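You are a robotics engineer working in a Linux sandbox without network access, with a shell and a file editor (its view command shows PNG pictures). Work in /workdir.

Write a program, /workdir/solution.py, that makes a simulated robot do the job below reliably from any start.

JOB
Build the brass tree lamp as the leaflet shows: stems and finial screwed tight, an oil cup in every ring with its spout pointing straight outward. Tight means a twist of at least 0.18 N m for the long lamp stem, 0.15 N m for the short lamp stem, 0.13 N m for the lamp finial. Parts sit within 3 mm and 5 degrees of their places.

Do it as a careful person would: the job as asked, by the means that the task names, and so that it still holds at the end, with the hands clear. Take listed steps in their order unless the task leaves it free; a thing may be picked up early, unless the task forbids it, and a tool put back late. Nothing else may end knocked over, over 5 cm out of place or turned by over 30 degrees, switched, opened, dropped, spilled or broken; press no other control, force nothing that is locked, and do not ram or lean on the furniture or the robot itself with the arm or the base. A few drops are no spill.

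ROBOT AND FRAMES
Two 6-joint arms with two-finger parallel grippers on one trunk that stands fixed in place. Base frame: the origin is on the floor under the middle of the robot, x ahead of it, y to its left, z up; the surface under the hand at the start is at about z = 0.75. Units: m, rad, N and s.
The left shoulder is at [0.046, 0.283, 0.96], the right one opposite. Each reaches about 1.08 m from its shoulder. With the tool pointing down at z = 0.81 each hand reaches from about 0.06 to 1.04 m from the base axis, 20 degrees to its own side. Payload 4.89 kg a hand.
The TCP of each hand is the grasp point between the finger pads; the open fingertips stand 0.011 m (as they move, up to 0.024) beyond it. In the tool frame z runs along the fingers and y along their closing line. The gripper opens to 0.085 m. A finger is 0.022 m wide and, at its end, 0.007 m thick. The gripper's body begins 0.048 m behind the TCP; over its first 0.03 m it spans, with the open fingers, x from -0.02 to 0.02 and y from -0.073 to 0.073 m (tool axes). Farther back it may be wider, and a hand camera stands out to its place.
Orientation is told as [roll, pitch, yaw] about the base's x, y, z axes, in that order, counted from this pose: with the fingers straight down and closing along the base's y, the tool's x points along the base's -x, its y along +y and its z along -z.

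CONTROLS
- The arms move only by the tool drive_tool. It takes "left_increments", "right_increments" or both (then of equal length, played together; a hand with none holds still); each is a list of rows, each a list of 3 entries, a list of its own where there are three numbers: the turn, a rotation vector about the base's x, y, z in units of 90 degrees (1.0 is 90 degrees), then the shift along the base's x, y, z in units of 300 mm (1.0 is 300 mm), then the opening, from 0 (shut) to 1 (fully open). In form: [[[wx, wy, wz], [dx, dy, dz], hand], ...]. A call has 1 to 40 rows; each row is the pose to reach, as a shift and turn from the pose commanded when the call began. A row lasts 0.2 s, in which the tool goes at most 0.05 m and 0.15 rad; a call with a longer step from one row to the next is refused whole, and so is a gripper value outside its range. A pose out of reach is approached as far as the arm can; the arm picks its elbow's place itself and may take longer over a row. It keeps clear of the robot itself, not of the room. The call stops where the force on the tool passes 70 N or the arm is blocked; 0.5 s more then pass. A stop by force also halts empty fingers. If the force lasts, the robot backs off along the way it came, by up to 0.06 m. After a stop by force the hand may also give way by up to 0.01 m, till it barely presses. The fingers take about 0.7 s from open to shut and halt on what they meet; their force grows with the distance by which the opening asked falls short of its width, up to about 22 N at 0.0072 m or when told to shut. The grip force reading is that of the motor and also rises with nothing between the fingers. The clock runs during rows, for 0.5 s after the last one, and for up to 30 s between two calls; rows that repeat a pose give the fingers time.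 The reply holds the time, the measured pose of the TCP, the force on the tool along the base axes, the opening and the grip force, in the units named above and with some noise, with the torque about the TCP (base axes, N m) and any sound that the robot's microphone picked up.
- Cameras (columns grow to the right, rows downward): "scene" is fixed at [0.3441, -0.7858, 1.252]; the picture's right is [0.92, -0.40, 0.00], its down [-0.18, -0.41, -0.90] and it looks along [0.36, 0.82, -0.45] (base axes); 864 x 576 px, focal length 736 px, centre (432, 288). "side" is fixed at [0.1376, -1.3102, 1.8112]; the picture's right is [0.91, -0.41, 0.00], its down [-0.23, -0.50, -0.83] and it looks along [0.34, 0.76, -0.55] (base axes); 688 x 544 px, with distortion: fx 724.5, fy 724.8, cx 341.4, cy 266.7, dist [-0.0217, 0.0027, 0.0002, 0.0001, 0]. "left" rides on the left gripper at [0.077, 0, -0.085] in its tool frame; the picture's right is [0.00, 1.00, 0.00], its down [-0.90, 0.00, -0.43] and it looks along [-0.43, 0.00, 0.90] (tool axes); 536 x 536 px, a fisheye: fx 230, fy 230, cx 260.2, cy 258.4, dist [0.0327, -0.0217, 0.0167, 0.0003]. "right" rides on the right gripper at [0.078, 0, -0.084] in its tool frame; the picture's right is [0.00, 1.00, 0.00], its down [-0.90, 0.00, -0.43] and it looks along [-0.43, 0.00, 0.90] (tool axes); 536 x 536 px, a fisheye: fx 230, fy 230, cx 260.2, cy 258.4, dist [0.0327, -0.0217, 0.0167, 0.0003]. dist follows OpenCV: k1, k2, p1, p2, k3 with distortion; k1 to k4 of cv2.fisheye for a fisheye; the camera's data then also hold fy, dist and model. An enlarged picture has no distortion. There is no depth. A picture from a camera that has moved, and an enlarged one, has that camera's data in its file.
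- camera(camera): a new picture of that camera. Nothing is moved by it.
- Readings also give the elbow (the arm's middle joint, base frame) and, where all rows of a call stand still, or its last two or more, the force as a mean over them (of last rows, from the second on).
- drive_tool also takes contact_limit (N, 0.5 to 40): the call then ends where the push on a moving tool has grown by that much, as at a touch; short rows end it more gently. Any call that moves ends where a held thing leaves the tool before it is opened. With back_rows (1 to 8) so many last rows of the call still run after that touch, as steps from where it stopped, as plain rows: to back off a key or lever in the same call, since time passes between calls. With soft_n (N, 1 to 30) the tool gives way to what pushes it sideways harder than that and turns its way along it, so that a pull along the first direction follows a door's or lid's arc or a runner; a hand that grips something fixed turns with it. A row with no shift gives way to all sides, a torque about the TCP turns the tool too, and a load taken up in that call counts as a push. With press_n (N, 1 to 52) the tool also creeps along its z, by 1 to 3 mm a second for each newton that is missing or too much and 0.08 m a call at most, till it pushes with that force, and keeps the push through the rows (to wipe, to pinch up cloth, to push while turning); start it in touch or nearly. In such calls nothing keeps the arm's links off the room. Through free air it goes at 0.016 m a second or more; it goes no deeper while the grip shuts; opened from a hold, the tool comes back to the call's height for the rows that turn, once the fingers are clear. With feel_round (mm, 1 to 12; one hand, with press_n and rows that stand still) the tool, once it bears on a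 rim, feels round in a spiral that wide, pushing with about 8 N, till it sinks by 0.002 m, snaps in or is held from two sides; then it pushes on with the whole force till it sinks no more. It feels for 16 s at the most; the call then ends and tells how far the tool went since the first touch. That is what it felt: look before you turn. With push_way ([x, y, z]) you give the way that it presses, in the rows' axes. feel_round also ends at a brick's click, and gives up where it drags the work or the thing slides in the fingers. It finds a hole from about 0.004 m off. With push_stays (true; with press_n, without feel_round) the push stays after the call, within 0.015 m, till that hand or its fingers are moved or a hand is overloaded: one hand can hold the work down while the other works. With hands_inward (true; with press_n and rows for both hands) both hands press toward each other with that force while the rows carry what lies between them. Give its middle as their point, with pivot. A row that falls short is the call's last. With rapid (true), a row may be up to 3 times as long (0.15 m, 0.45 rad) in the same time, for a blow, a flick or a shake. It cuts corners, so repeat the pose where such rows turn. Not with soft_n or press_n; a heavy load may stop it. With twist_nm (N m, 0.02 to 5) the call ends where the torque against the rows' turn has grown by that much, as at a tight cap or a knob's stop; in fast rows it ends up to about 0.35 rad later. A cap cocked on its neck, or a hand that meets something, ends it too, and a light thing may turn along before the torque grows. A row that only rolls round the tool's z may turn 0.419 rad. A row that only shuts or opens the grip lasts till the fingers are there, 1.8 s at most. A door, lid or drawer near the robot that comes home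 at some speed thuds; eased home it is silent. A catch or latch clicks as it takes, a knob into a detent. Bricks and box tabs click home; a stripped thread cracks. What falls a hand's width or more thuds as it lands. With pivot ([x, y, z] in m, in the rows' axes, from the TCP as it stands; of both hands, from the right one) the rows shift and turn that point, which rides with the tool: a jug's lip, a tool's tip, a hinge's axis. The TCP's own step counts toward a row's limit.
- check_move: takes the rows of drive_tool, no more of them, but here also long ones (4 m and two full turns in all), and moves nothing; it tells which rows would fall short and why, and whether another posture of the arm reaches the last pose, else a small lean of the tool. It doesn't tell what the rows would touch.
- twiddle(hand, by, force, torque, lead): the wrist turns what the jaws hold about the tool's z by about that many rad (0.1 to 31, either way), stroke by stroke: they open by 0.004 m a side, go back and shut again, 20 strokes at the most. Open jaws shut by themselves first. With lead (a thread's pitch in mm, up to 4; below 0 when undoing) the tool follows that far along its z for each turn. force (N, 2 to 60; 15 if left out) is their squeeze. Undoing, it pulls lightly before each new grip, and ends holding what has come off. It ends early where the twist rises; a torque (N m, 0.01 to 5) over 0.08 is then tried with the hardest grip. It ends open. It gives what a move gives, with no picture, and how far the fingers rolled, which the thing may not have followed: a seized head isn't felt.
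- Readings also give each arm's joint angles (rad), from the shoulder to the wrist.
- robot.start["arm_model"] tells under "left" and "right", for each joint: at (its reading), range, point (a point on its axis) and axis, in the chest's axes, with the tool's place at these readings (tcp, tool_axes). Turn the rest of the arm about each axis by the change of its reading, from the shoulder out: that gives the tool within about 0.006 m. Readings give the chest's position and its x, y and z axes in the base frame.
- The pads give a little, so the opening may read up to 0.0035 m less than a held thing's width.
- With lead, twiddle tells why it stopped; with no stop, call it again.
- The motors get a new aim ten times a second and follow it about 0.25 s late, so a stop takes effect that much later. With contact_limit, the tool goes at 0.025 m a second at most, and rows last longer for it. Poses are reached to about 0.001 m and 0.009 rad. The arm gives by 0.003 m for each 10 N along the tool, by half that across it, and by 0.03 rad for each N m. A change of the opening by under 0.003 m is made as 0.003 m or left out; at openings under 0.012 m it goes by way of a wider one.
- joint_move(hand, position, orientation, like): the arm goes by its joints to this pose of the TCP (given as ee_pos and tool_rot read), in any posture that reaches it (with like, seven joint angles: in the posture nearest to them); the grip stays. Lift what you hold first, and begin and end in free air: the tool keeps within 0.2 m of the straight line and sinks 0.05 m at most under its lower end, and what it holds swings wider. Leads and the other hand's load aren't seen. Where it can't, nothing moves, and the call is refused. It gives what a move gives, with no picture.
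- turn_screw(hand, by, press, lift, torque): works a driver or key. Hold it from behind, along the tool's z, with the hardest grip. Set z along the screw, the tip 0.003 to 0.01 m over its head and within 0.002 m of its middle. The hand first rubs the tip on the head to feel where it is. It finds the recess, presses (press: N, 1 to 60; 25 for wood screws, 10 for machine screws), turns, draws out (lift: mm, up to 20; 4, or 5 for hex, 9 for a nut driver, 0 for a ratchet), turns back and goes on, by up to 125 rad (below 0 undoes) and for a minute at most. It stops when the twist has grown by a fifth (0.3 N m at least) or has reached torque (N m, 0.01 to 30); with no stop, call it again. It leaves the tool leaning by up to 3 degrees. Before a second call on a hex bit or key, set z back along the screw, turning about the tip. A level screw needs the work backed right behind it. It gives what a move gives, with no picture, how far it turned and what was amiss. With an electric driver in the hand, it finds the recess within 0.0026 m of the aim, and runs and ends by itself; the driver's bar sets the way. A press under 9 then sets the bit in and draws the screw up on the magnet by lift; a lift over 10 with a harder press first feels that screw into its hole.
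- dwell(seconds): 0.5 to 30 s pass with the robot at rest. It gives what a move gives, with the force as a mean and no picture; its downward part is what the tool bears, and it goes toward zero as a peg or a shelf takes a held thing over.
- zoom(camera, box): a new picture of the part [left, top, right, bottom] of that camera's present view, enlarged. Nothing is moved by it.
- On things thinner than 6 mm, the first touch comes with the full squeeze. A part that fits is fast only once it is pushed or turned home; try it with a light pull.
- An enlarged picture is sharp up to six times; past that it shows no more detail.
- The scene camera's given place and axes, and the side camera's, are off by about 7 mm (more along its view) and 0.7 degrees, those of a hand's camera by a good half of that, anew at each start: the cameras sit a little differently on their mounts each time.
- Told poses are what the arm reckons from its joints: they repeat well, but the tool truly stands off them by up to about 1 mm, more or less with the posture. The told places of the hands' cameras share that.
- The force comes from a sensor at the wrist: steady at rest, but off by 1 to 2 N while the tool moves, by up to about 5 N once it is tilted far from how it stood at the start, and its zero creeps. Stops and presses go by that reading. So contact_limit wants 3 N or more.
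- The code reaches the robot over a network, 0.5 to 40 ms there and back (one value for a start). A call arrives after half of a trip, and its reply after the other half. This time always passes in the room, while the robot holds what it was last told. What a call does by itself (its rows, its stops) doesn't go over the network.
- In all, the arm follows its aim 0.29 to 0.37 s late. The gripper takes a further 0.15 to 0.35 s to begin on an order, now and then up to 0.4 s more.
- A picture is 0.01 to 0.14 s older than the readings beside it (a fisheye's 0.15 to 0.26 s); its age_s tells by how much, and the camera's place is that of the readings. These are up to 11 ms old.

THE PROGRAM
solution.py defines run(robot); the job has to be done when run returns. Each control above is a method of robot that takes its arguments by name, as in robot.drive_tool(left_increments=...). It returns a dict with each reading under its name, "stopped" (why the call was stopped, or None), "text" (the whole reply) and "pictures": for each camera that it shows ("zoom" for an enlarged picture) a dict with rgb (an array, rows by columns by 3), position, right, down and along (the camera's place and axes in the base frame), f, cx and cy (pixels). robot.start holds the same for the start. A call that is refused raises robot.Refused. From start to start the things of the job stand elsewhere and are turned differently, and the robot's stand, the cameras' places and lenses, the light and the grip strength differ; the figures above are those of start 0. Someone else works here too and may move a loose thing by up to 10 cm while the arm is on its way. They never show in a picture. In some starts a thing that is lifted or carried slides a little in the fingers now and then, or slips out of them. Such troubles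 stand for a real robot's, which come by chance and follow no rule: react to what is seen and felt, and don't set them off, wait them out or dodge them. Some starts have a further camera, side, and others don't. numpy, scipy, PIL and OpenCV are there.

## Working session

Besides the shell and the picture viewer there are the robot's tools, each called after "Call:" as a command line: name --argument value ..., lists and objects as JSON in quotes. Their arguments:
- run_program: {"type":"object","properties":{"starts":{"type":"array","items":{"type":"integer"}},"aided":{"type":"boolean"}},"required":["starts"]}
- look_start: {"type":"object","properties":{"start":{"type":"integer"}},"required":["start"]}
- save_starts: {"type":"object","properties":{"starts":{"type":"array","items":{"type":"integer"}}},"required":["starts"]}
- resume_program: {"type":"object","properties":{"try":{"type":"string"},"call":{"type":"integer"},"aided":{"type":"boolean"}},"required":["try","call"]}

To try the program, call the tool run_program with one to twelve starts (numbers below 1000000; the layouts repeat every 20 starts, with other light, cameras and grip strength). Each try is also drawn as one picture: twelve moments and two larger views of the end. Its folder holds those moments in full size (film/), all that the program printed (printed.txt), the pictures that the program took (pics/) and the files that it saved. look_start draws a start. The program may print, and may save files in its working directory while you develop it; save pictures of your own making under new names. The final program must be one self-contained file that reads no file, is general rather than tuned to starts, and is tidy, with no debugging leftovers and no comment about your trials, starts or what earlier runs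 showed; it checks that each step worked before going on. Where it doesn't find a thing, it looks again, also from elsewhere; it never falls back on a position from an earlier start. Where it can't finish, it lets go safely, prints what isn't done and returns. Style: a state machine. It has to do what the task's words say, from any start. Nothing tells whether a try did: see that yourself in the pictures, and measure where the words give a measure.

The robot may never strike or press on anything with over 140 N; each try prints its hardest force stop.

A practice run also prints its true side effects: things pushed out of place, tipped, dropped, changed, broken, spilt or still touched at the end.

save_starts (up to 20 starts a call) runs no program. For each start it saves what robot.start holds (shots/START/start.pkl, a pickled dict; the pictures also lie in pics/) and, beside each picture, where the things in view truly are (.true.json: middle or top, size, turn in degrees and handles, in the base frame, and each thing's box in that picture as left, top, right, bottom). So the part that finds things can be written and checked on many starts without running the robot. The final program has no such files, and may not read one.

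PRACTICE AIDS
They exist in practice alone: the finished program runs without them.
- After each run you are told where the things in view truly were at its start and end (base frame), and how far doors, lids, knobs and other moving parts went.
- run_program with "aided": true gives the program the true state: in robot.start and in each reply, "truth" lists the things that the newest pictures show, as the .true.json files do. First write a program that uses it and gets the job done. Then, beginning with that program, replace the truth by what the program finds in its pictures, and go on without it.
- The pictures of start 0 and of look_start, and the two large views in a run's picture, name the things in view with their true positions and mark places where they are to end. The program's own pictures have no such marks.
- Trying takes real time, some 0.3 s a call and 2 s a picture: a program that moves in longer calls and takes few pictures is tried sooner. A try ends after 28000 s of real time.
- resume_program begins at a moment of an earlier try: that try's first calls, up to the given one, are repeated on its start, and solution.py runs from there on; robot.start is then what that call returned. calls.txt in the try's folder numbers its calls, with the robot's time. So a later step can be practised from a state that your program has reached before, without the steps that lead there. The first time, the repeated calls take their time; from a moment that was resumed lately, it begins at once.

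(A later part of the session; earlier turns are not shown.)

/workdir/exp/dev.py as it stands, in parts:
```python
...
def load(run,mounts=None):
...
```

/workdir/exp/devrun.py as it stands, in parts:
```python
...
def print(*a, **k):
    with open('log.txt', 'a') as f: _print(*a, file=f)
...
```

Call:
run_program --starts '[1020,1041,1062,1083,1104,1125,1146,1167,1188,1209]' --aided false

```text
start 1020: the program ran to its end; ended at 1719 s after 494 calls; force stops 0; side effects: none; picture: runs/025_start1020/film.png
truly, at the start (base frame, m): lamp foot middle [0.67, 0.05, 0.81], turned -90.0 degrees; oil cup middle [0.575, -0.109, 0.772], turned -90.0 degrees; oil cup middle [0.575, -0.184, 0.772], turned -90.0 degrees; oil cup middle [0.575, -0.259, 0.772], turned -90.0 degrees; large lamp tier middle [0.65, 0.355, 0.767], turned 0.0 degrees; oil cup middle [0.649, -0.109, 0.772], turned -90.0 degrees; oil cup middle [0.649, -0.184, 0.772], turned -90.0 degrees; medium lamp tier middle [0.81, 0.215, 0.767], turned -70.0 degrees; oil cup middle [0.575, -0.334, 0.772], turned -90.0 degrees; oil cup middle [0.649, -0.259, 0.772], turned -90.0 degrees; oil cup middle [0.649, -0.334, 0.772], turned -90.0 degrees; oil cup middle [0.723, -0.109, 0.772], turned -90.0 degrees; small lamp tier middle [0.841, 0.398, 0.767], turned -75.0 degrees; oil cup middle [0.723, -0.184, 0.772], turned -90.0 degrees; oil cup middle [0.723, -0.259, 0.772], turned -90.0 degrees; oil cup middle [0.723, -0.334, 0.772], turned -90.0 degrees
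truly, at the end (base frame, m): lamp foot middle [0.67, 0.05, 0.81], turned -90.0 degrees; oil cup middle [0.625, 0.131, 0.85], turned 120.0 degrees; oil cup middle [0.716, -0.029, 0.85], turned -60.0 degrees; oil cup middle [0.623, 0.001, 0.936], turned -134.0 degrees; large lamp tier middle [0.671, 0.051, 0.842], turned -30.0 degrees; oil cup middle [0.762, 0.05, 0.85], turned 0.0 degrees; oil cup middle [0.579, 0.051, 0.85], turned -180.0 degrees; medium lamp tier middle [0.671, 0.05, 0.928], turned -89.0 degrees; oil cup middle [0.644, 0.093, 1.004], turned 121.0 degrees; oil cup middle [0.719, 0.099, 0.936], turned 45.0 degrees; oil cup middle [0.72, 0.002, 0.936], turned -44.0 degrees; oil cup middle [0.717, 0.13, 0.85], turned 60.0 degrees; small lamp tier middle [0.682, 0.05, 0.996], turned -89.0 degrees; oil cup middle [0.624, -0.029, 0.85], turned -120.0 degrees; oil cup middle [0.622, 0.098, 0.936], turned 136.0 degrees; oil cup middle [0.722, 0.051, 1.004], turned 0.0 degrees
The lamp is built.

start 1041: the program ran to its end; ended at 1661 s after 480 calls; force stops 0; side effects: none; picture: runs/025_start1041/film.png
truly, at the start (base frame, m): lamp foot middle [0.67, 0.05, 0.81], turned -90.0 degrees; oil cup middle [0.575, -0.109, 0.772], turned -90.0 degrees; oil cup middle [0.575, -0.184, 0.772], turned -90.0 degrees; oil cup middle [0.575, -0.259, 0.772], turned -90.0 degrees; large lamp tier middle [0.65, 0.355, 0.767], turned 0.0 degrees; oil cup middle [0.649, -0.109, 0.772], turned -90.0 degrees; oil cup middle [0.649, -0.184, 0.772], turned -90.0 degrees; medium lamp tier middle [0.81, 0.215, 0.767], turned -70.0 degrees; oil cup middle [0.575, -0.334, 0.772], turned -90.0 degrees; oil cup middle [0.649, -0.259, 0.772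], turned -90.0 degrees; oil cup middle [0.649, -0.334, 0.772], turned -90.0 degrees; oil cup middle [0.723, -0.109, 0.772], turned -90.0 degrees; small lamp tier middle [0.841, 0.398, 0.767], turned -75.0 degrees; oil cup middle [0.723, -0.184, 0.772], turned -90.0 degrees; oil cup middle [0.723, -0.259, 0.772], turned -90.0 degrees; oil cup middle [0.723, -0.334, 0.772], turned -90.0 degrees
truly, at the end (base frame, m): lamp foot middle [0.67, 0.05, 0.81], turned -90.0 degrees; oil cup middle [0.624, 0.129, 0.85], turned 120.0 degrees; oil cup middle [0.717, -0.03, 0.85], turned -60.0 degrees; oil cup middle [0.62, 0.004, 0.936], turned -136.0 degrees; large lamp tier middle [0.671, 0.05, 0.842], turned -30.0 degrees; oil cup middle [0.762, 0.049, 0.85], turned 0.0 degrees; oil cup middle [0.578, 0.049, 0.85], turned -180.0 degrees; medium lamp tier middle [0.67, 0.051, 0.928], turned -91.0 degrees; oil cup middle [0.645, 0.007, 1.004], turned -121.0 degrees; oil cup middle [0.719, 0.098, 0.936], turned 43.0 degrees; oil cup middle [0.721, 0.049, 1.004], turned -1.0 degrees; oil cup middle [0.716, 0.129, 0.85], turned 60.0 degrees; small lamp tier middle [0.682, 0.05, 0.996], turned -91.0 degrees; oil cup middle [0.624, -0.03, 0.85], turned -120.0 degrees; oil cup middle [0.623, 0.101, 0.936], turned 134.0 degrees; oil cup middle [0.646, 0.095, 1.004], turned 119.0 degrees
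The lamp is built.

start 1062: the program ran to its end; ended at 1719 s after 510 calls; force stops 0; side effects: none; picture: runs/025_start1062/film.png
truly, at the start (base frame, m): lamp foot middle [0.72, 0.1, 0.81], turned -90.0 degrees; oil cup middle [0.625, -0.059, 0.772], turned -90.0 degrees; oil cup middle [0.625, -0.134, 0.772], turned -90.0 degrees; oil cup middle [0.625, -0.209, 0.772], turned -90.0 degrees; large lamp tier middle [0.7, 0.405, 0.767], turned 0.0 degrees; oil cup middle [0.699, -0.059, 0.772], turned -90.0 degrees; oil cup middle [0.699, -0.134, 0.772], turned -90.0 degrees; medium lamp tier middle [0.86, 0.265, 0.767], turned -70.0 degrees; oil cup middle [0.625, -0.284, 0.772], turned -90.0 degrees; oil cup middle [0.699, -0.209, 0.772], turned -90.0 degrees; oil cup middle [0.699, -0.284, 0.772], turned -90.0 degrees; oil cup middle [0.773, -0.059, 0.772], turned -90.0 degrees; small lamp tier middle [0.891, 0.448, 0.767], turned -75.0 degrees; oil cup middle [0.773, -0.134, 0.772], turned -90.0 degrees; oil cup middle [0.773, -0.209, 0.772], turned -90.0 degrees; oil cup middle [0.773, -0.284, 0.772], turned -90.0 degrees
truly, at the end (base frame, m): lamp foot middle [0.72, 0.1, 0.81], turned -90.0 degrees; oil cup middle [0.675, 0.18, 0.85], turned 120.0 degrees; oil cup middle [0.767, 0.02, 0.85], turned -60.0 degrees; oil cup middle [0.674, 0.05, 0.936], turned -134.0 degrees; large lamp tier middle [0.721, 0.1, 0.842], turned -30.0 degrees; oil cup middle [0.814, 0.1, 0.85], turned 0.0 degrees; oil cup middle [0.629, 0.099, 0.85], turned 180.0 degrees; medium lamp tier middle [0.721, 0.1, 0.928], turned -89.0 degrees; oil cup middle [0.694, 0.143, 1.004], turned 120.0 degrees; oil cup middle [0.769, 0.148, 0.936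], turned 46.0 degrees; oil cup middle [0.77, 0.052, 0.936], turned -44.0 degrees; oil cup middle [0.768, 0.179, 0.85], turned 60.0 degrees; small lamp tier middle [0.732, 0.1, 0.996], turned -90.0 degrees; oil cup middle [0.676, 0.02, 0.85], turned -119.0 degrees; oil cup middle [0.672, 0.147, 0.936], turned 136.0 degrees; oil cup middle [0.771, 0.1, 1.004], turned 0.0 degrees
approach: the oil cup is not where it was
grasp: the fingers touched something on their way to the small lamp tier
The lamp is built.

start 1083: the program ran to its end; ended at 1700 s after 477 calls; force stops 0; side effects: none; picture: runs/025_start1083/film.png
truly, at the start (base frame, m): lamp foot middle [0.72, 0.0, 0.81], turned -90.0 degrees; oil cup middle [0.625, -0.159, 0.772], turned -90.0 degrees; oil cup middle [0.625, -0.234, 0.772], turned -90.0 degrees; oil cup middle [0.625, -0.309, 0.772], turned -90.0 degrees; large lamp tier middle [0.7, 0.305, 0.767], turned 0.0 degrees; oil cup middle [0.699, -0.159, 0.772], turned -90.0 degrees; oil cup middle [0.699, -0.234, 0.772], turned -90.0 degrees; medium lamp tier middle [0.86, 0.165, 0.767], turned -70.0 degrees; oil cup middle [0.625, -0.384, 0.772], turned -90.0 degrees; oil cup middle [0.699, -0.309, 0.772], turned -90.0 degrees; oil cup middle [0.699, -0.384, 0.772], turned -90.0 degrees; oil cup middle [0.773, -0.159, 0.772], turned -90.0 degrees; small lamp tier middle [0.891, 0.348, 0.767], turned -75.0 degrees; oil cup middle [0.773, -0.234, 0.772], turned -90.0 degrees; oil cup middle [0.773, -0.309, 0.772], turned -90.0 degrees; oil cup middle [0.773, -0.384, 0.772], turned -90.0 degrees
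truly, at the end (base frame, m): lamp foot middle [0.72, 0.0, 0.81], turned -90.0 degrees; oil cup middle [0.675, 0.08, 0.85], turned 119.0 degrees; oil cup middle [0.767, -0.08, 0.85], turned -61.0 degrees; oil cup middle [0.672, -0.049, 0.936], turned -134.0 degrees; large lamp tier middle [0.721, 0.0, 0.842], turned -30.0 degrees; oil cup middle [0.813, -0.001, 0.85], turned 0.0 degrees; oil cup middle [0.628, 0.0, 0.85], turned 180.0 degrees; medium lamp tier middle [0.72, 0.0, 0.928], turned -89.0 degrees; oil cup middle [0.695, 0.043, 1.004], turned 121.0 degrees; oil cup middle [0.768, 0.05, 0.936], turned 46.0 degrees; oil cup middle [0.769, -0.048, 0.936], turned -44.0 degrees; oil cup middle [0.767, 0.079, 0.85], turned 60.0 degrees; small lamp tier middle [0.732, 0.0, 0.996], turned -89.0 degrees; oil cup middle [0.675, -0.08, 0.85], turned -120.0 degrees; oil cup middle [0.672, 0.048, 0.936], turned 135.0 degrees; oil cup middle [0.771, 0.0, 1.004], turned 1.0 degrees
approach: the long lamp stem is not where it was
The lamp is built.

start 1104: the program ran to its end; ended at 1944 s after 558 calls; force stops 0; side effects: none; picture: runs/025_start1104/film.png
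truly, at the start (base frame, m): lamp foot middle [0.769, -0.071, 0.81], turned 90.0 degrees; oil cup middle [0.625, -0.209, 0.772], turned -90.0 degrees; oil cup middle [0.625, -0.284, 0.772], turned -90.0 degrees; oil cup middle [0.625, -0.359, 0.772], turned -90.0 degrees; large lamp tier middle [0.7, 0.255, 0.767], turned 0.0 degrees; oil cup middle [0.699, -0.209, 0.772], turned -90.0 degrees; oil cup middle [0.699, -0.284, 0.772], turned -90.0 degrees; medium lamp tier middle [0.86, 0.115, 0.767], turned -70.0 degrees; oil cup middle [0.625, -0.434, 0.772], turned -90.0 degrees; oil cup middle [0.699, -0.359, 0.772], turned -90.0 degrees; oil cup middle [0.699, -0.434, 0.772], turned -90.0 degrees; oil cup middle [0.773, -0.209, 0.772], turned -90.0 degrees; small lamp tier middle [0.891, 0.298, 0.767], turned -75.0 degrees; oil cup middle [0.773, -0.284, 0.772], turned -90.0 degrees; oil cup middle [0.773, -0.359, 0.772], turned -90.0 degrees; oil cup middle [0.773, -0.434, 0.772], turned -90.0 degrees
truly, at the end (base frame, m): lamp foot middle [0.769, -0.072, 0.81], turned 90.0 degrees; oil cup middle [0.724, 0.008, 0.85], turned 120.0 degrees; oil cup middle [0.816, -0.152, 0.85], turned -60.0 degrees; oil cup middle [0.719, -0.119, 0.936], turned -137.0 degrees; large lamp tier middle [0.77, -0.072, 0.842], turned -30.0 degrees; oil cup middle [0.816, 0.007, 0.85], turned 60.0 degrees; oil cup middle [0.723, -0.152, 0.85], turned -120.0 degrees; medium lamp tier middle [0.769, -0.071, 0.928], turned -92.0 degrees; oil cup middle [0.743, -0.115, 1.004], turned -120.0 degrees; oil cup middle [0.722, -0.022, 0.936], turned 133.0 degrees; oil cup middle [0.743, -0.027, 1.004], turned 120.0 degrees; oil cup middle [0.862, -0.073, 0.85], turned 0.0 degrees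; small lamp tier middle [0.781, -0.072, 0.996], turned -90.0 degrees; oil cup middle [0.677, -0.072, 0.85], turned 180.0 degrees; oil cup middle [0.819, -0.025, 0.936], turned 43.0 degrees; oil cup middle [0.819, -0.072, 1.004], turned 0.0 degrees
approach: the oil cup is not where it was
The lamp is built.

start 1125: the program ran to its end; ended at 1665 s after 465 calls; force stops 0; side effects: none; picture: runs/025_start1125/film.png
truly, at the start (base frame, m): lamp foot middle [0.67, 0.05, 0.81], turned -90.0 degrees; oil cup middle [0.575, -0.109, 0.772], turned -90.0 degrees; oil cup middle [0.575, -0.184, 0.772], turned -90.0 degrees; oil cup middle [0.575, -0.259, 0.772], turned -90.0 degrees; large lamp tier middle [0.65, 0.355, 0.767], turned 0.0 degrees; oil cup middle [0.649, -0.109, 0.772], turned -90.0 degrees; oil cup middle [0.649, -0.184, 0.772], turned -90.0 degrees; medium lamp tier middle [0.81, 0.215, 0.767], turned -70.0 degrees; oil cup middle [0.575, -0.334, 0.772], turned -90.0 degrees; oil cup middle [0.649, -0.259, 0.772], turned -90.0 degrees; oil cup middle [0.649, -0.334, 0.772], turned -90.0 degrees; oil cup middle [0.723, -0.109, 0.772], turned -90.0 degrees; small lamp tier middle [0.841, 0.398, 0.767], turned -75.0 degrees; oil cup middle [0.723, -0.184, 0.772], turned -90.0 degrees; oil cup middle [0.723, -0.259, 0.772], turned -90.0 degrees; oil cup middle [0.723, -0.334, 0.772], turned -90.0 degrees
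truly, at the end (base frame, m): lamp foot middle [0.67, 0.05, 0.81], turned -90.0 degrees; oil cup middle [0.624, 0.13, 0.85], turned 120.0 degrees; oil cup middle [0.716, -0.03, 0.85], turned -60.0 degrees; oil cup middle [0.623, 0.001, 0.936], turned -135.0 degrees; large lamp tier middle [0.67, 0.05, 0.842], turned -30.0 degrees; oil cup middle [0.762, 0.049, 0.85], turned 0.0 degrees; oil cup middle [0.577, 0.05, 0.85], turned 180.0 degrees; medium lamp tier middle [0.67, 0.05, 0.928], turned -90.0 degrees; oil cup middle [0.643, 0.093, 1.004], turned 122.0 degrees; oil cup middle [0.718, 0.099, 0.936], turned 46.0 degrees; oil cup middle [0.719, 0.002, 0.936], turned -45.0 degrees; oil cup middle [0.716, 0.129, 0.85], turned 60.0 degrees; small lamp tier middle [0.681, 0.05, 0.996], turned -88.0 degrees; oil cup middle [0.624, -0.03, 0.85], turned -121.0 degrees; oil cup middle [0.622, 0.097, 0.936], turned 136.0 degrees; oil cup middle [0.72, 0.051, 1.004], turned 2.0 degrees
approach: the medium lamp tier is not where it was
The lamp is built.

start 1146: the program ran to its end; ended at 1788 s after 516 calls; force stops 0; side effects: none; picture: runs/025_start1146/film.png
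truly, at the start (base frame, m): lamp foot middle [0.67, 0.05, 0.81], turned -90.0 degrees; oil cup middle [0.575, -0.109, 0.772], turned -90.0 degrees; oil cup middle [0.575, -0.184, 0.772], turned -90.0 degrees; oil cup middle [0.575, -0.259, 0.772], turned -90.0 degrees; large lamp tier middle [0.65, 0.355, 0.767], turned 0.0 degrees; oil cup middle [0.649, -0.109, 0.772], turned -90.0 degrees; oil cup middle [0.649, -0.184, 0.772], turned -90.0 degrees; medium lamp tier middle [0.81, 0.215, 0.767], turned -70.0 degrees; oil cup middle [0.575, -0.334, 0.772], turned -90.0 degrees; oil cup middle [0.649, -0.259, 0.772], turned -90.0 degrees; oil cup middle [0.649, -0.334, 0.772], turned -90.0 degrees; oil cup middle [0.723, -0.109, 0.772], turned -90.0 degrees; small lamp tier middle [0.841, 0.398, 0.767], turned -75.0 degrees; oil cup middle [0.723, -0.184, 0.772], turned -90.0 degrees; oil cup middle [0.723, -0.259, 0.772], turned -90.0 degrees; oil cup middle [0.723, -0.334, 0.772], turned -90.0 degrees
truly, at the end (base frame, m): lamp foot middle [0.67, 0.05, 0.81], turned -90.0 degrees; oil cup middle [0.624, 0.13, 0.85], turned 120.0 degrees; oil cup middle [0.716, -0.03, 0.85], turned -60.0 degrees; oil cup middle [0.621, 0.003, 0.936], turned -137.0 degrees; large lamp tier middle [0.671, 0.05, 0.842], turned -30.0 degrees; oil cup middle [0.762, 0.05, 0.85], turned 0.0 degrees; oil cup middle [0.578, 0.051, 0.85], turned 180.0 degrees; medium lamp tier middle [0.671, 0.05, 0.928], turned -92.0 degrees; oil cup middle [0.646, 0.095, 1.004], turned 118.0 degrees; oil cup middle [0.72, 0.097, 0.936], turned 44.0 degrees; oil cup middle [0.717, 0.0, 0.936], turned -47.0 degrees; oil cup middle [0.717, 0.129, 0.85], turned 60.0 degrees; small lamp tier middle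 [0.682, 0.049, 0.996], turned -92.0 degrees; oil cup middle [0.625, -0.031, 0.85], turned -120.0 degrees; oil cup middle [0.624, 0.099, 0.936], turned 133.0 degrees; oil cup middle [0.721, 0.048, 1.004], turned -2.0 degrees
grasp: the right hand was stopped: stopped in row 7 (right hand): the held thing left the tool; the commanded pose is now the measured one
The lamp is built.

start 1167: the program ran to its end; ended at 1878 s after 542 calls; force stops 0; side effects: none; picture: runs/025_start1167/film.png
truly, at the start (base frame, m): lamp foot middle [0.67, 0.0, 0.81], turned -90.0 degrees; oil cup middle [0.575, -0.159, 0.772], turned -90.0 degrees; oil cup middle [0.575, -0.234, 0.772], turned -90.0 degrees; oil cup middle [0.575, -0.309, 0.772], turned -90.0 degrees; large lamp tier middle [0.65, 0.305, 0.767], turned 0.0 degrees; oil cup middle [0.649, -0.159, 0.772], turned -90.0 degrees; oil cup middle [0.649, -0.234, 0.772], turned -90.0 degrees; medium lamp tier middle [0.81, 0.165, 0.767], turned -70.0 degrees; oil cup middle [0.575, -0.384, 0.772], turned -90.0 degrees; oil cup middle [0.649, -0.309, 0.772], turned -90.0 degrees; oil cup middle [0.649, -0.384, 0.772], turned -90.0 degrees; oil cup middle [0.723, -0.159, 0.772], turned -90.0 degrees; small lamp tier middle [0.841, 0.348, 0.767], turned -75.0 degrees; oil cup middle [0.723, -0.234, 0.772], turned -90.0 degrees; oil cup middle [0.723, -0.309, 0.772], turned -90.0 degrees; oil cup middle [0.723, -0.384, 0.772], turned -90.0 degrees
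truly, at the end (base frame, m): lamp foot middle [0.67, 0.0, 0.81], turned -90.0 degrees; oil cup middle [0.626, 0.08, 0.85], turned 119.0 degrees; oil cup middle [0.717, -0.081, 0.85], turned -61.0 degrees; oil cup middle [0.622, -0.049, 0.936], turned -136.0 degrees; large lamp tier middle [0.671, 0.0, 0.842], turned -31.0 degrees; oil cup middle [0.762, -0.001, 0.85], turned -1.0 degrees; oil cup middle [0.579, 0.001, 0.85], turned 179.0 degrees; medium lamp tier middle [0.671, 0.0, 0.928], turned -91.0 degrees; oil cup middle [0.646, 0.044, 1.004], turned 120.0 degrees; oil cup middle [0.719, 0.048, 0.936], turned 44.0 degrees; oil cup middle [0.718, -0.05, 0.936], turned -46.0 degrees; oil cup middle [0.718, 0.08, 0.85], turned 59.0 degrees; small lamp tier middle [0.682, 0.0, 0.996], turned -90.0 degrees; oil cup middle [0.624, -0.079, 0.85], turned -120.0 degrees; oil cup middle [0.623, 0.048, 0.936], turned 134.0 degrees; oil cup middle [0.721, -0.001, 1.004], turned 0.0 degrees
The lamp is built.

start 1188: the program ran to its end; ended at 1781 s after 507 calls; force stops 0; side effects: none; picture: runs/025_start1188/film.png
truly, at the start (base frame, m): lamp foot middle [0.72, 0.0, 0.81], turned -90.0 degrees; oil cup middle [0.625, -0.159, 0.772], turned -90.0 degrees; oil cup middle [0.625, -0.234, 0.772], turned -90.0 degrees; oil cup middle [0.625, -0.309, 0.772], turned -90.0 degrees; large lamp tier middle [0.7, 0.305, 0.767], turned 0.0 degrees; oil cup middle [0.699, -0.159, 0.772], turned -90.0 degrees; oil cup middle [0.699, -0.234, 0.772], turned -90.0 degrees; medium lamp tier middle [0.86, 0.165, 0.767], turned -70.0 degrees; oil cup middle [0.625, -0.384, 0.772], turned -90.0 degrees; oil cup middle [0.699, -0.309, 0.772],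 turned -90.0 degrees; oil cup middle [0.699, -0.384, 0.772], turned -90.0 degrees; oil cup middle [0.773, -0.159, 0.772], turned -90.0 degrees; small lamp tier middle [0.891, 0.348, 0.767], turned -75.0 degrees; oil cup middle [0.772, -0.236, 0.772], turned -94.0 degrees; oil cup middle [0.773, -0.309, 0.772], turned -90.0 degrees; oil cup middle [0.773, -0.384, 0.772], turned -90.0 degrees
truly, at the end (base frame, m): lamp foot middle [0.721, 0.0, 0.81], turned -90.0 degrees; oil cup middle [0.677, 0.081, 0.85], turned 120.0 degrees; oil cup middle [0.767, -0.08, 0.85], turned -60.0 degrees; oil cup middle [0.672, -0.048, 0.936], turned -135.0 degrees; large lamp tier middle [0.721, 0.0, 0.842], turned -30.0 degrees; oil cup middle [0.813, -0.001, 0.85], turned -1.0 degrees; oil cup middle [0.629, 0.001, 0.85], turned 179.0 degrees; medium lamp tier middle [0.721, 0.0, 0.928], turned -91.0 degrees; oil cup middle [0.696, 0.044, 1.004], turned 119.0 degrees; oil cup middle [0.77, 0.049, 0.936], turned 44.0 degrees; oil cup middle [0.769, -0.048, 0.936], turned -46.0 degrees; oil cup middle [0.768, 0.079, 0.85], turned 59.0 degrees; small lamp tier middle [0.732, 0.0, 0.996], turned -91.0 degrees; oil cup middle [0.675, -0.08, 0.85], turned -120.0 degrees; oil cup middle [0.673, 0.049, 0.936], turned 134.0 degrees; oil cup middle [0.772, 0.0, 1.004], turned 0.0 degrees
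The lamp is built.

start 1209: the program ran to its end; ended at 1818 s after 533 calls; force stops 0; side effects: none; picture: runs/025_start1209/film.png
truly, at the start (base frame, m): lamp foot middle [0.69, 0.169, 0.81], turned -90.0 degrees; oil cup middle [0.625, -0.009, 0.772], turned -90.0 degrees; oil cup middle [0.625, -0.084, 0.772], turned -90.0 degrees; oil cup middle [0.625, -0.159, 0.772], turned -90.0 degrees; large lamp tier middle [0.7, 0.455, 0.767], turned 0.0 degrees; oil cup middle [0.699, -0.009, 0.772], turned -90.0 degrees; oil cup middle [0.699, -0.084, 0.772], turned -90.0 degrees; medium lamp tier middle [0.86, 0.315, 0.767], turned -70.0 degrees; oil cup middle [0.625, -0.234, 0.772], turned -90.0 degrees; oil cup middle [0.699, -0.159, 0.772], turned -90.0 degrees; oil cup middle [0.699, -0.234, 0.772], turned -90.0 degrees; oil cup middle [0.773, -0.009, 0.772], turned -90.0 degrees; small lamp tier middle [0.891, 0.498, 0.767], turned -75.0 degrees; oil cup middle [0.773, -0.084, 0.772], turned -90.0 degrees; oil cup middle [0.773, -0.159, 0.772], turned -90.0 degrees; oil cup middle [0.773, -0.234, 0.772], turned -90.0 degrees
truly, at the end (base frame, m): lamp foot middle [0.691, 0.168, 0.81], turned -90.0 degrees; oil cup middle [0.736, 0.248, 0.85], turned 60.0 degrees; oil cup middle [0.644, 0.088, 0.85], turned -120.0 degrees; oil cup middle [0.644, 0.217, 0.936], turned 134.0 degrees; large lamp tier middle [0.691, 0.168, 0.842], turned -30.0 degrees; oil cup middle [0.783, 0.168, 0.85], turned -1.0 degrees; oil cup middle [0.598, 0.168, 0.85], turned 180.0 degrees; medium lamp tier middle [0.691, 0.169, 0.928], turned -90.0 degrees; oil cup middle [0.742, 0.168, 1.004], turned 0.0 degrees; oil cup middle [0.74,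 0.216, 0.936], turned 44.0 degrees; oil cup middle [0.74, 0.121, 0.936], turned -46.0 degrees; oil cup middle [0.645, 0.248, 0.85], turned 120.0 degrees; small lamp tier middle [0.703, 0.168, 0.996], turned -90.0 degrees; oil cup middle [0.737, 0.089, 0.85], turned -60.0 degrees; oil cup middle [0.643, 0.12, 0.936], turned -136.0 degrees; oil cup middle [0.666, 0.211, 1.004], turned 120.0 degrees
approach: the long lamp stem is not where it was
check: the oil cup 2 of the small lamp tier does not sit as it should
The lamp is built.
```

View /workdir/runs/025_start1209/film.png

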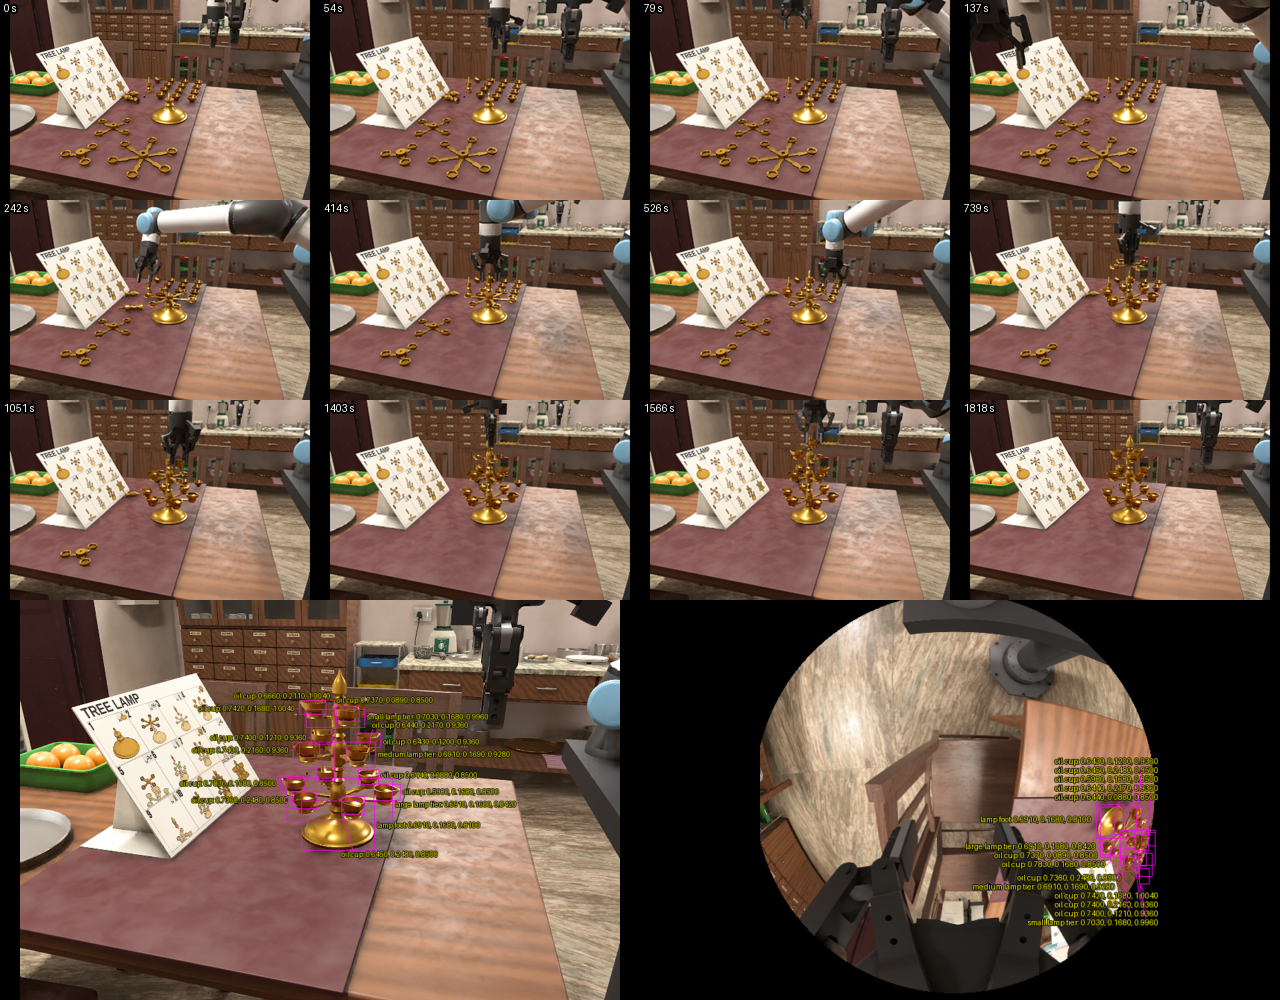

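```bash
cd /workdir && ls runs/025_start1209 runs/025_start1209/film && grep -n twiddle runs/025_start1209/calls.txt | cut -c1-300; tail -60 runs/025_start1209/calls.txt | cut -c1-200
```

```text
runs/025_start1209:
calls.txt
film
film.png
pics
printed.txt
solution.py

runs/025_start1209/film:
00_0s.png
01_54s.png
02_79s.png
03_137s.png
04_242s.png
05_414s.png
06_526s.png
07_739s.png
08_1051s.png
09_1403s.png
10_1566s.png
11_1818s.png
112:112 380.6 s twiddle
117:117 413.9 s twiddle
133:133 467.4 s twiddle
266:266 887.9 s twiddle
271:271 920.6 s twiddle
286:286 961.7 s twiddle
399:399 1332.3 s twiddle
404:404 1398.0 s twiddle
409:409 1423.5 s twiddle
426:426 1467.5 s twiddle
474 1601.4 s zoom
475 1607.2 s drive_tool
476 1607.2 s zoom
477 1612.6 s drive_tool
478 1612.6 s zoom
479 1623.3 s drive_tool
480 1623.4 s zoom
481 1628.9 s drive_tool
482 1630.9 s drive_tool
483 1633.3 s drive_tool
484 1635.2 s drive_tool
485 1635.2 s zoom
486 1639.3 s drive_tool
487 1640.5 s drive_tool
488 1641.7 s drive_tool
489 1645.2 s drive_tool
490 1647.0 s drive_tool
491 1649.5 s drive_tool
492 1649.5 s zoom
493 1656.0 s drive_tool
494 1661.8 s drive_tool
495 1661.8 s zoom
496 1666.5 s drive_tool
497 1668.3 s drive_tool
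498 1670.7 s drive_tool
499 1675.2 s drive_tool
500 1675.2 s zoom
501 1679.4 s drive_tool
502 1680.6 s drive_tool
503 1684.2 s drive_tool
504 1686.1 s drive_tool
505 1688.6 s drive_tool
506 1688.6 s zoom
507 1707.5 s drive_tool
508 1710.9 s drive_tool
509 1710.9 s zoom
510 1716.0 s drive_tool
511 1716.0 s zoom
512 1721.9 s drive_tool
513 1726.8 s drive_tool
514 1726.8 s zoom
515 1730.9 s drive_tool
516 1730.9 s zoom
517 1736.9 s drive_tool
518 1739.5 s drive_tool
519 1739.5 s zoom
520 1750.9 s drive_tool
521 1754.3 s drive_tool
522 1754.3 s zoom
523 1759.4 s drive_tool
524 1759.4 s zoom
525 1765.3 s drive_tool
526 1770.2 s drive_tool
527 1770.2 s zoom
528 1774.3 s drive_tool
529 1774.3 s zoom
530 1780.2 s drive_tool
531 1782.8 s drive_tool
532 1782.8 s zoom
533 1817.6 s drive_tool
```

```bash
cd /workdir && python3 - <<'E'
import glob,cv2,numpy as np
ims=[]
for d in sorted(glob.glob('runs/025_start*')):
    f=sorted(glob.glob(d+'/film/*.png'))[-1]; im=cv2.imread(f); print(f,im.shape)
    ims.append((d[-4:],im))
tiles=[]
for n,im in ims:
    b,g,r=cv2.split(im.astype(int))
    t=cv2.resize(im,(640,427)); cv2.putText(t,n,(5,20),0,.7,(255,255,255),2); tiles.append(t)
tiles+= [np.zeros_like(tiles[0])]*2
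cv2.imwrite('v/ends025.png',np.vstack([np.hstack(tiles[i:i+3]) for i in range(0,12,3)]))
E
ls runs/025_start1209/pics | tail -30
```

```text
runs/025_start1020/film/11_1719s.png (400, 640, 3)
runs/025_start1041/film/11_1661s.png (400, 640, 3)
runs/025_start1062/film/11_1719s.png (400, 640, 3)
runs/025_start1083/film/11_1700s.png (400, 640, 3)
runs/025_start1104/film/11_1944s.png (400, 640, 3)
runs/025_start1125/film/11_1665s.png (400, 640, 3)
runs/025_start1146/film/11_1788s.png (400, 640, 3)
runs/025_start1167/film/11_1878s.png (400, 640, 3)
runs/025_start1188/film/11_1781s.png (400, 640, 3)
runs/025_start1209/film/11_1818s.png (400, 640, 3)
536_zoom.json
536_zoom.png
544_zoom.json
544_zoom.png
547_zoom.json
547_zoom.png
552_zoom.json
552_zoom.png
558_zoom.json
558_zoom.png
561_zoom.json
561_zoom.png
563_zoom.json
563_zoom.png
566_zoom.json
566_zoom.png
568_zoom.json
568_zoom.png
572_zoom.json
572_zoom.png
575_zoom.json
575_zoom.png
577_zoom.json
577_zoom.png
580_zoom.json
580_zoom.png
582_zoom.json
582_zoom.png
585_zoom.json
585_zoom.png
```

View /workdir/v/ends025.png

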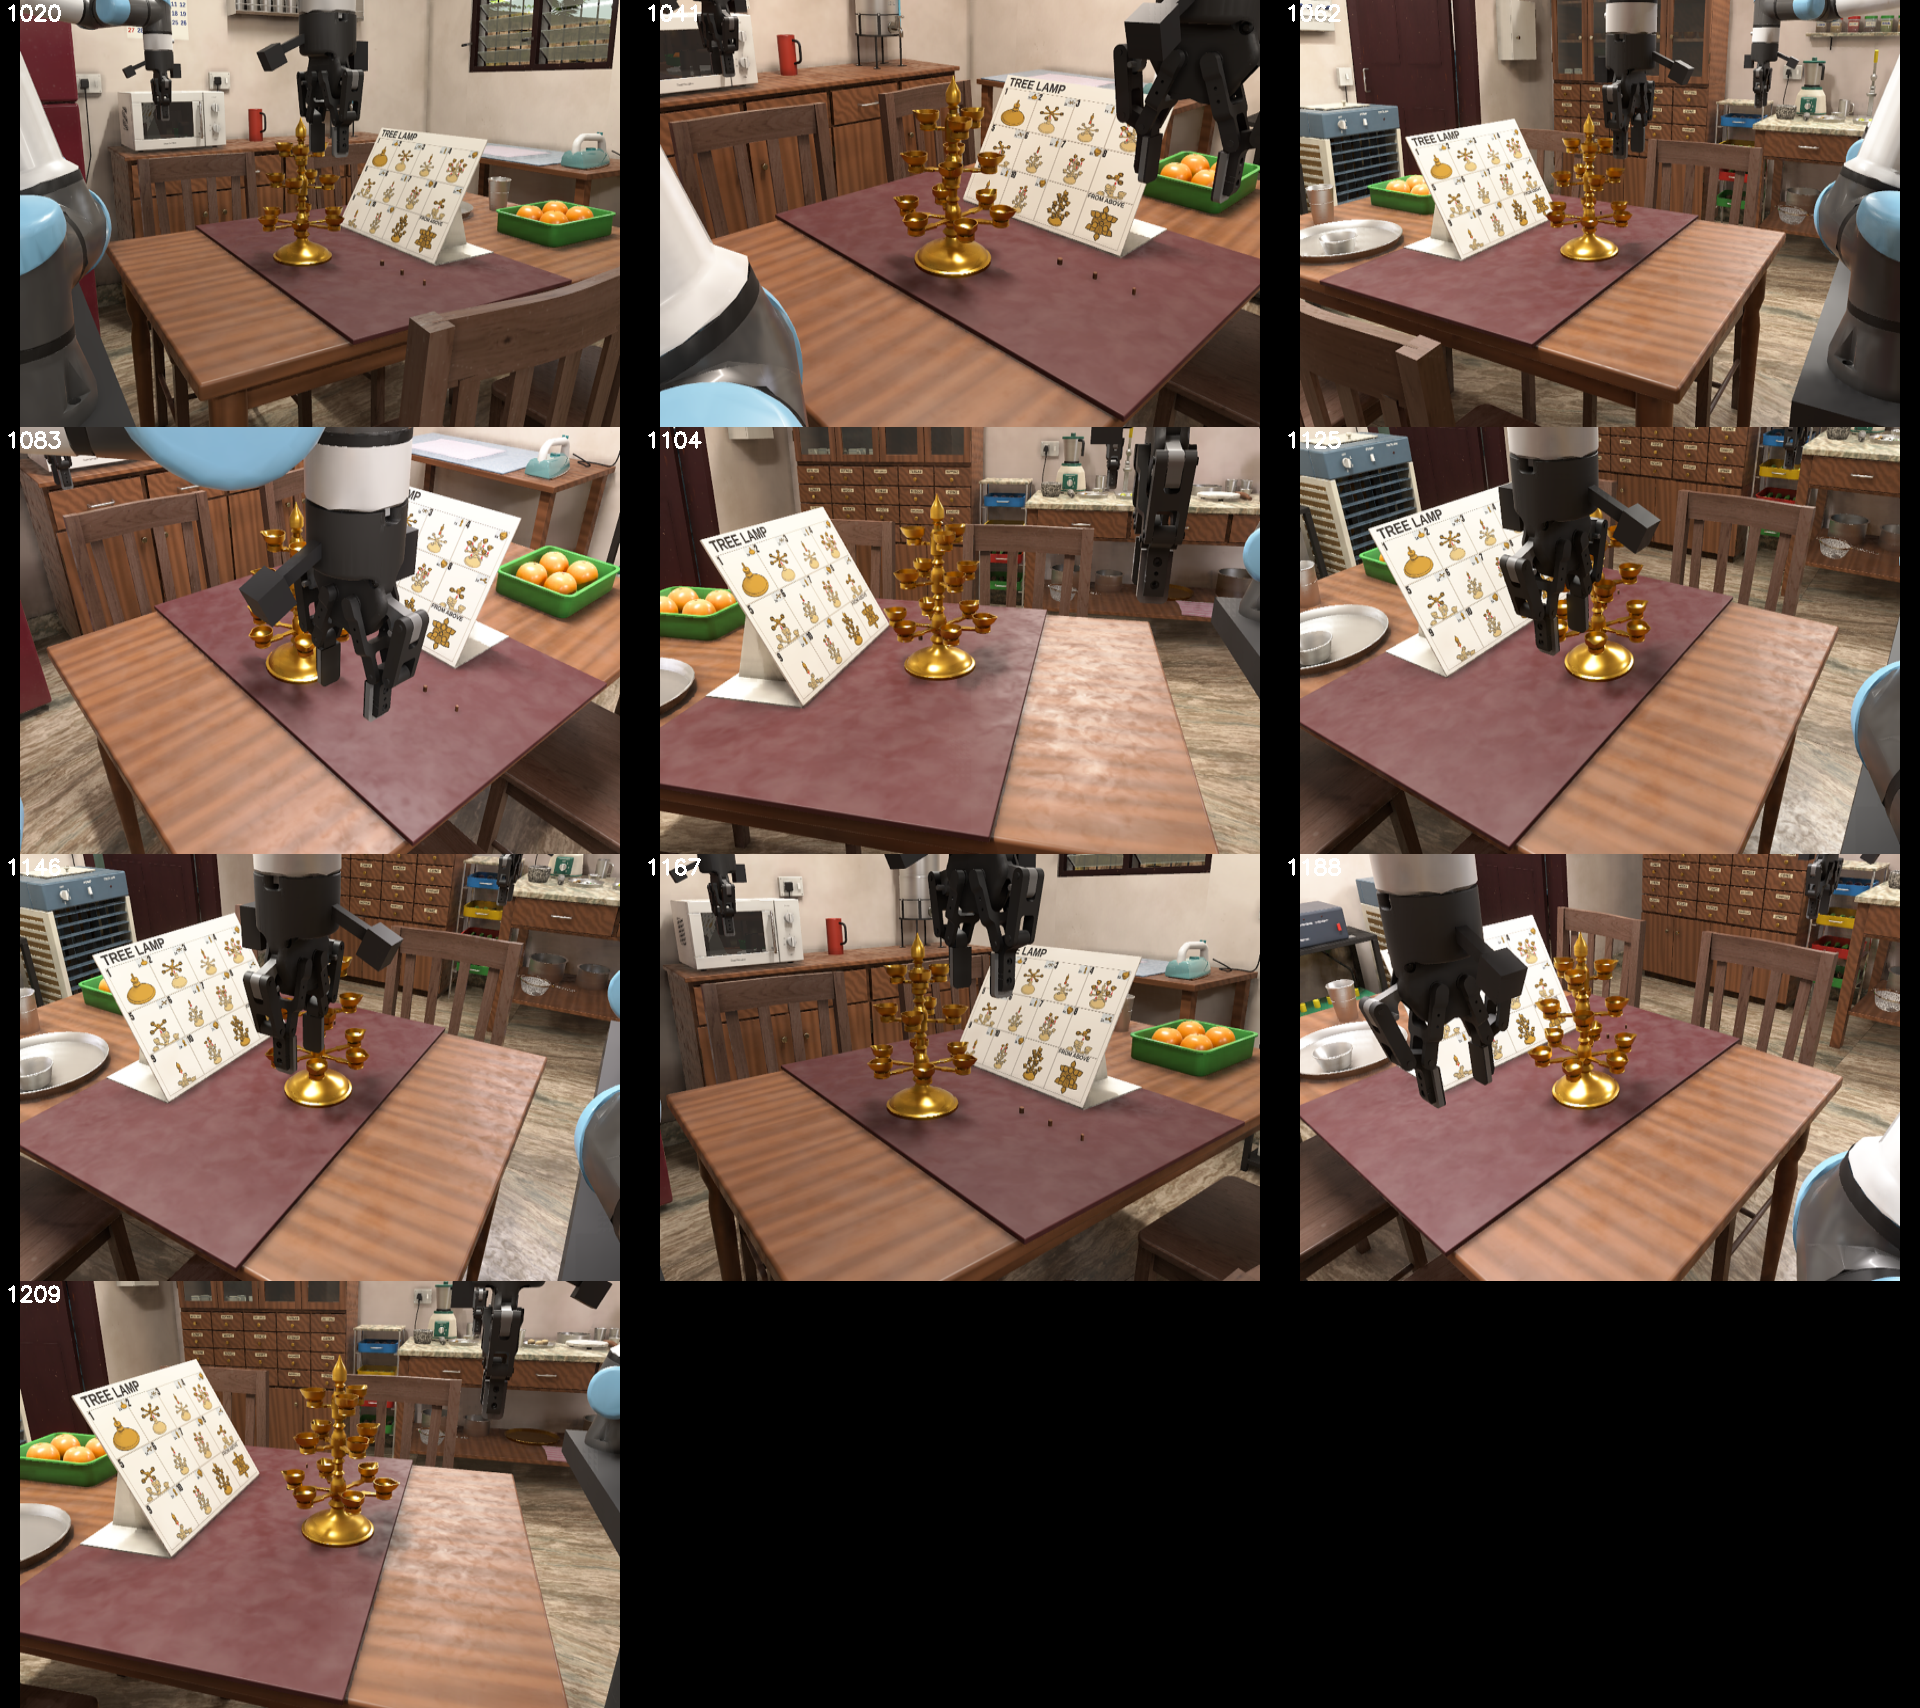

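```bash
cd /workdir && cat runs/025_start1062/printed.txt; awk '{printf "%s:%s:%s ", $1,$2,substr($4,1,2)} NR%12==0{print ""}' runs/025_start1062/calls.txt | sed -n 26,36p; grep -n twiddle runs/025_start1062/calls.txt; ls runs/025_start1062/pics | grep png | tr '\n' ' '; cat runs/025_start1062/pics/$(ls runs/025_start1062/pics | grep json | tail -1)
```

```text
approach: the oil cup is not where it was
grasp: the fingers touched something on their way to the small lamp tier
The lamp is built.
301:982.4:dr 302:983.5:dr 303:984.5:dr 304:986.3:dr 305:988.7:dr 306:988.8:zo 307:992.1:dr 308:992.1:zo 309:997.7:dr 310:997.7:zo 311:1006.8:dr 312:1013.8:dr 
313:1013.8:zo 314:1018.4:dr 315:1020.5:dr 316:1022.9:dr 317:1031.9:dr 318:1031.9:zo 319:1035.4:dr 320:1036.6:dr 321:1037.9:dr 322:1041.2:dr 323:1043.1:dr 324:1045.5:dr 
325:1045.5:zo 326:1051.8:dr 327:1056.7:dr 328:1056.7:zo 329:1061.9:dr 330:1061.9:zo 331:1066.5:dr 332:1068.3:dr 333:1070.7:dr 334:1079.4:dr 335:1079.4:zo 336:1083.4:dr 
337:1084.6:dr 338:1085.8:dr 339:1089.3:dr 340:1091.2:dr 341:1093.6:dr 342:1093.6:zo 343:1102.6:dr 344:1102.6:zo 345:1107.3:dr 346:1109.1:dr 347:1111.5:dr 348:1115.2:dr 
349:1115.2:zo 350:1119.2:dr 351:1122.7:dr 352:1124.5:dr 353:1127.0:dr 354:1127.0:zo 355:1135.3:dr 356:1135.3:zo 357:1140.0:dr 358:1141.8:dr 359:1144.2:dr 360:1148.2:dr 
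361:1148.2:zo 362:1151.9:dr 363:1153.1:dr 364:1154.4:dr 365:1158.0:dr 366:1159.8:dr 367:1162.3:dr 368:1162.3:zo 369:1169.1:dr 370:1174.0:dr 371:1174.0:zo 372:1178.5:dr 
373:1181.0:dr 374:1183.9:dr 375:1183.9:zo 376:1188.4:dr 377:1190.2:dr 378:1192.6:dr 379:1197.9:dr 380:1197.9:zo 381:1201.4:dr 382:1202.6:dr 383:1203.8:dr 384:1211.1:dr 
385:1212.9:dr 386:1215.4:dr 387:1215.4:zo 388:1222.6:dr 389:1227.7:dr 390:1227.7:zo 391:1232.1:dr 392:1234.1:dr 393:1236.5:dr 394:1239.4:dr 395:1239.4:zo 396:1241.9:dr 
397:1244.7:dr 398:1246.5:dr 399:1248.9:dr 400:1253.2:dr 401:1260.3:dr 402:1260.3:zo 403:1262.3:dr 404:1262.3:zo 405:1266.7:dr 406:1268.6:dr 407:1271.0:dr 408:1276.1:dr 
409:1276.1:zo 410:1279.7:dr 411:1280.9:dr 412:1282.1:dr 413:1285.0:dr 414:1350.5:tw 415:1351.9:dr 416:1353.3:dr 417:1354.5:dr 418:1355.7:dr 419:1417.5:tw 420:1418.9:dr 
421:1420.3:dr 422:1441.4:tw 423:1442.8:dr 424:1444.1:dr 425:1445.3:dr 426:1446.5:dr 427:1447.9:dr 428:1453.6:dr 429:1456.8:dr 430:1458.0:dr 431:1459.2:dr 432:1461.3:dr 
100:100 346.9 s twiddle
105:105 379.8 s twiddle
119:119 425.1 s twiddle
257:257 872.8 s twiddle
262:262 906.0 s twiddle
277:277 943.6 s twiddle
294:294 972.0 s twiddle
414:414 1350.5 s twiddle
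419:419 1417.5 s twiddle
422:422 1441.4 s twiddle
439:439 1492.4 s twiddle
000_left.png 000_right.png 000_scene.png 000_side.png 004_zoom.png 008_zoom.png 011_zoom.png 013_zoom.png 016_zoom.png 018_zoom.png 021_zoom.png 023_zoom.png 028_zoom.png 031_zoom.png 033_zoom.png 036_zoom.png 038_zoom.png 041_zoom.png 045_zoom.png 048_zoom.png 050_zoom.png 053_zoom.png 055_zoom.png 058_zoom.png 060_zoom.png 063_zoom.png 065_zoom.png 067_zoom.png 070_zoom.png 072_zoom.png 074_zoom.png 077_zoom.png 083_zoom.png 091_zoom.png 095_zoom.png 101_zoom.png 113_zoom.png 119_zoom.png 150_zoom.png 152_zoom.png 154_zoom.png 156_zoom.png 163_zoom.png 171_zoom.png 174_zoom.png 181_zoom.png 186_zoom.png 190_zoom.png 193_zoom.png 195_zoom.png 197_zoom.png 200_zoom.png 202_zoom.png 205_zoom.png 211_zoom.png 218_zoom.png 222_zoom.png 227_zoom.png 234_zoom.png 237_zoom.png 242_zoom.png 249_zoom.png 251_zoom.png 254_zoom.png 259_zoom.png 266_zoom.png 270_zoom.png 275_zoom.png 282_zoom.png 286_zoom.png 291_zoom.png 348_zoom.png 350_zoom.png 352_zoom.png 355_zoom.png 361_zoom.png 368_zoom.png 371_zoom.png 373_zoom.png 378_zoom.png 386_zoom.png 388_zoom.png 393_zoom.png 398_zoom.png 400_zoom.png 406_zoom.png 413_zoom.png 416_zoom.png 420_zoom.png 425_zoom.png 433_zoom.png 436_zoom.png 441_zoom.png 448_zoom.png 450_zoom.png 456_zoom.png 491_zoom.png 493_zoom.png 495_zoom.png 499_zoom.png 501_zoom.png 506_zoom.png 513_zoom.png 516_zoom.png 519_zoom.png 524_zoom.png 532_zoom.png 535_zoom.png 540_zoom.png 547_zoom.png 550_zoom.png 552_zoom.png 555_zoom.png 557_zoom.png 560_zoom.png {"position": [0.6896, 0.0728, 1.2675], "right": [0.9991, 0.04, 0.0044], "down": [0.0342, -0.9002, 0.434], "along": [0.0214, -0.4334, -0.901], "f": 424.9, "cx": 185.9, "cy": 558.8, "age_s": 0.194}
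```

```bash
cd /workdir && cat > exp/zp.py <<'E'
import sys,glob,cv2,numpy as np,json
run=glob.glob(f'/workdir/runs/{sys.argv[1]}*')[0]
calls=[int(l.split()[0]) for l in open(run+'/calls.txt') if l.split()[-1]=='zoom']
pics=sorted(glob.glob(run+'/pics/*_zoom.png'))
lo,hi=int(sys.argv[2]),int(sys.argv[3]); S=int(sys.argv[4]) if len(sys.argv)>4 else 520
print(len(calls),len(pics))
T=[]
for c,p in zip(calls,pics):
    if lo<=c<=hi:
        im=cv2.imread(p); k=S/max(im.shape[:2]); im=cv2.resize(im,None,fx=k,fy=k,interpolation=cv2.INTER_AREA)
        t=np.zeros((S,S,3),np.uint8); t[:im.shape[0],:im.shape[1]]=im[:S,:S]; cv2.putText(t,str(c),(5,22),0,.8,(255,255,255),2); T.append(t)
        print(c,p.split('/')[-1],json.load(open(p[:-3]+'json'))['position'])
n=3 if len(T)!=4 else 2
while len(T)%n: T.append(np.zeros_like(T[0]))
cv2.imwrite('/workdir/v/z.png',np.vstack([np.hstack(T[i:i+n]) for i in range(0,len(T),n)]))
E
python3 exp/zp.py 025_start1062 370 381
```

```text
111 111
371 416_zoom.png [0.8033, 0.4369, 0.9291]
375 420_zoom.png [0.812, 0.4121, 0.9294]
380 425_zoom.png [0.6445, 0.0853, 1.15]
```

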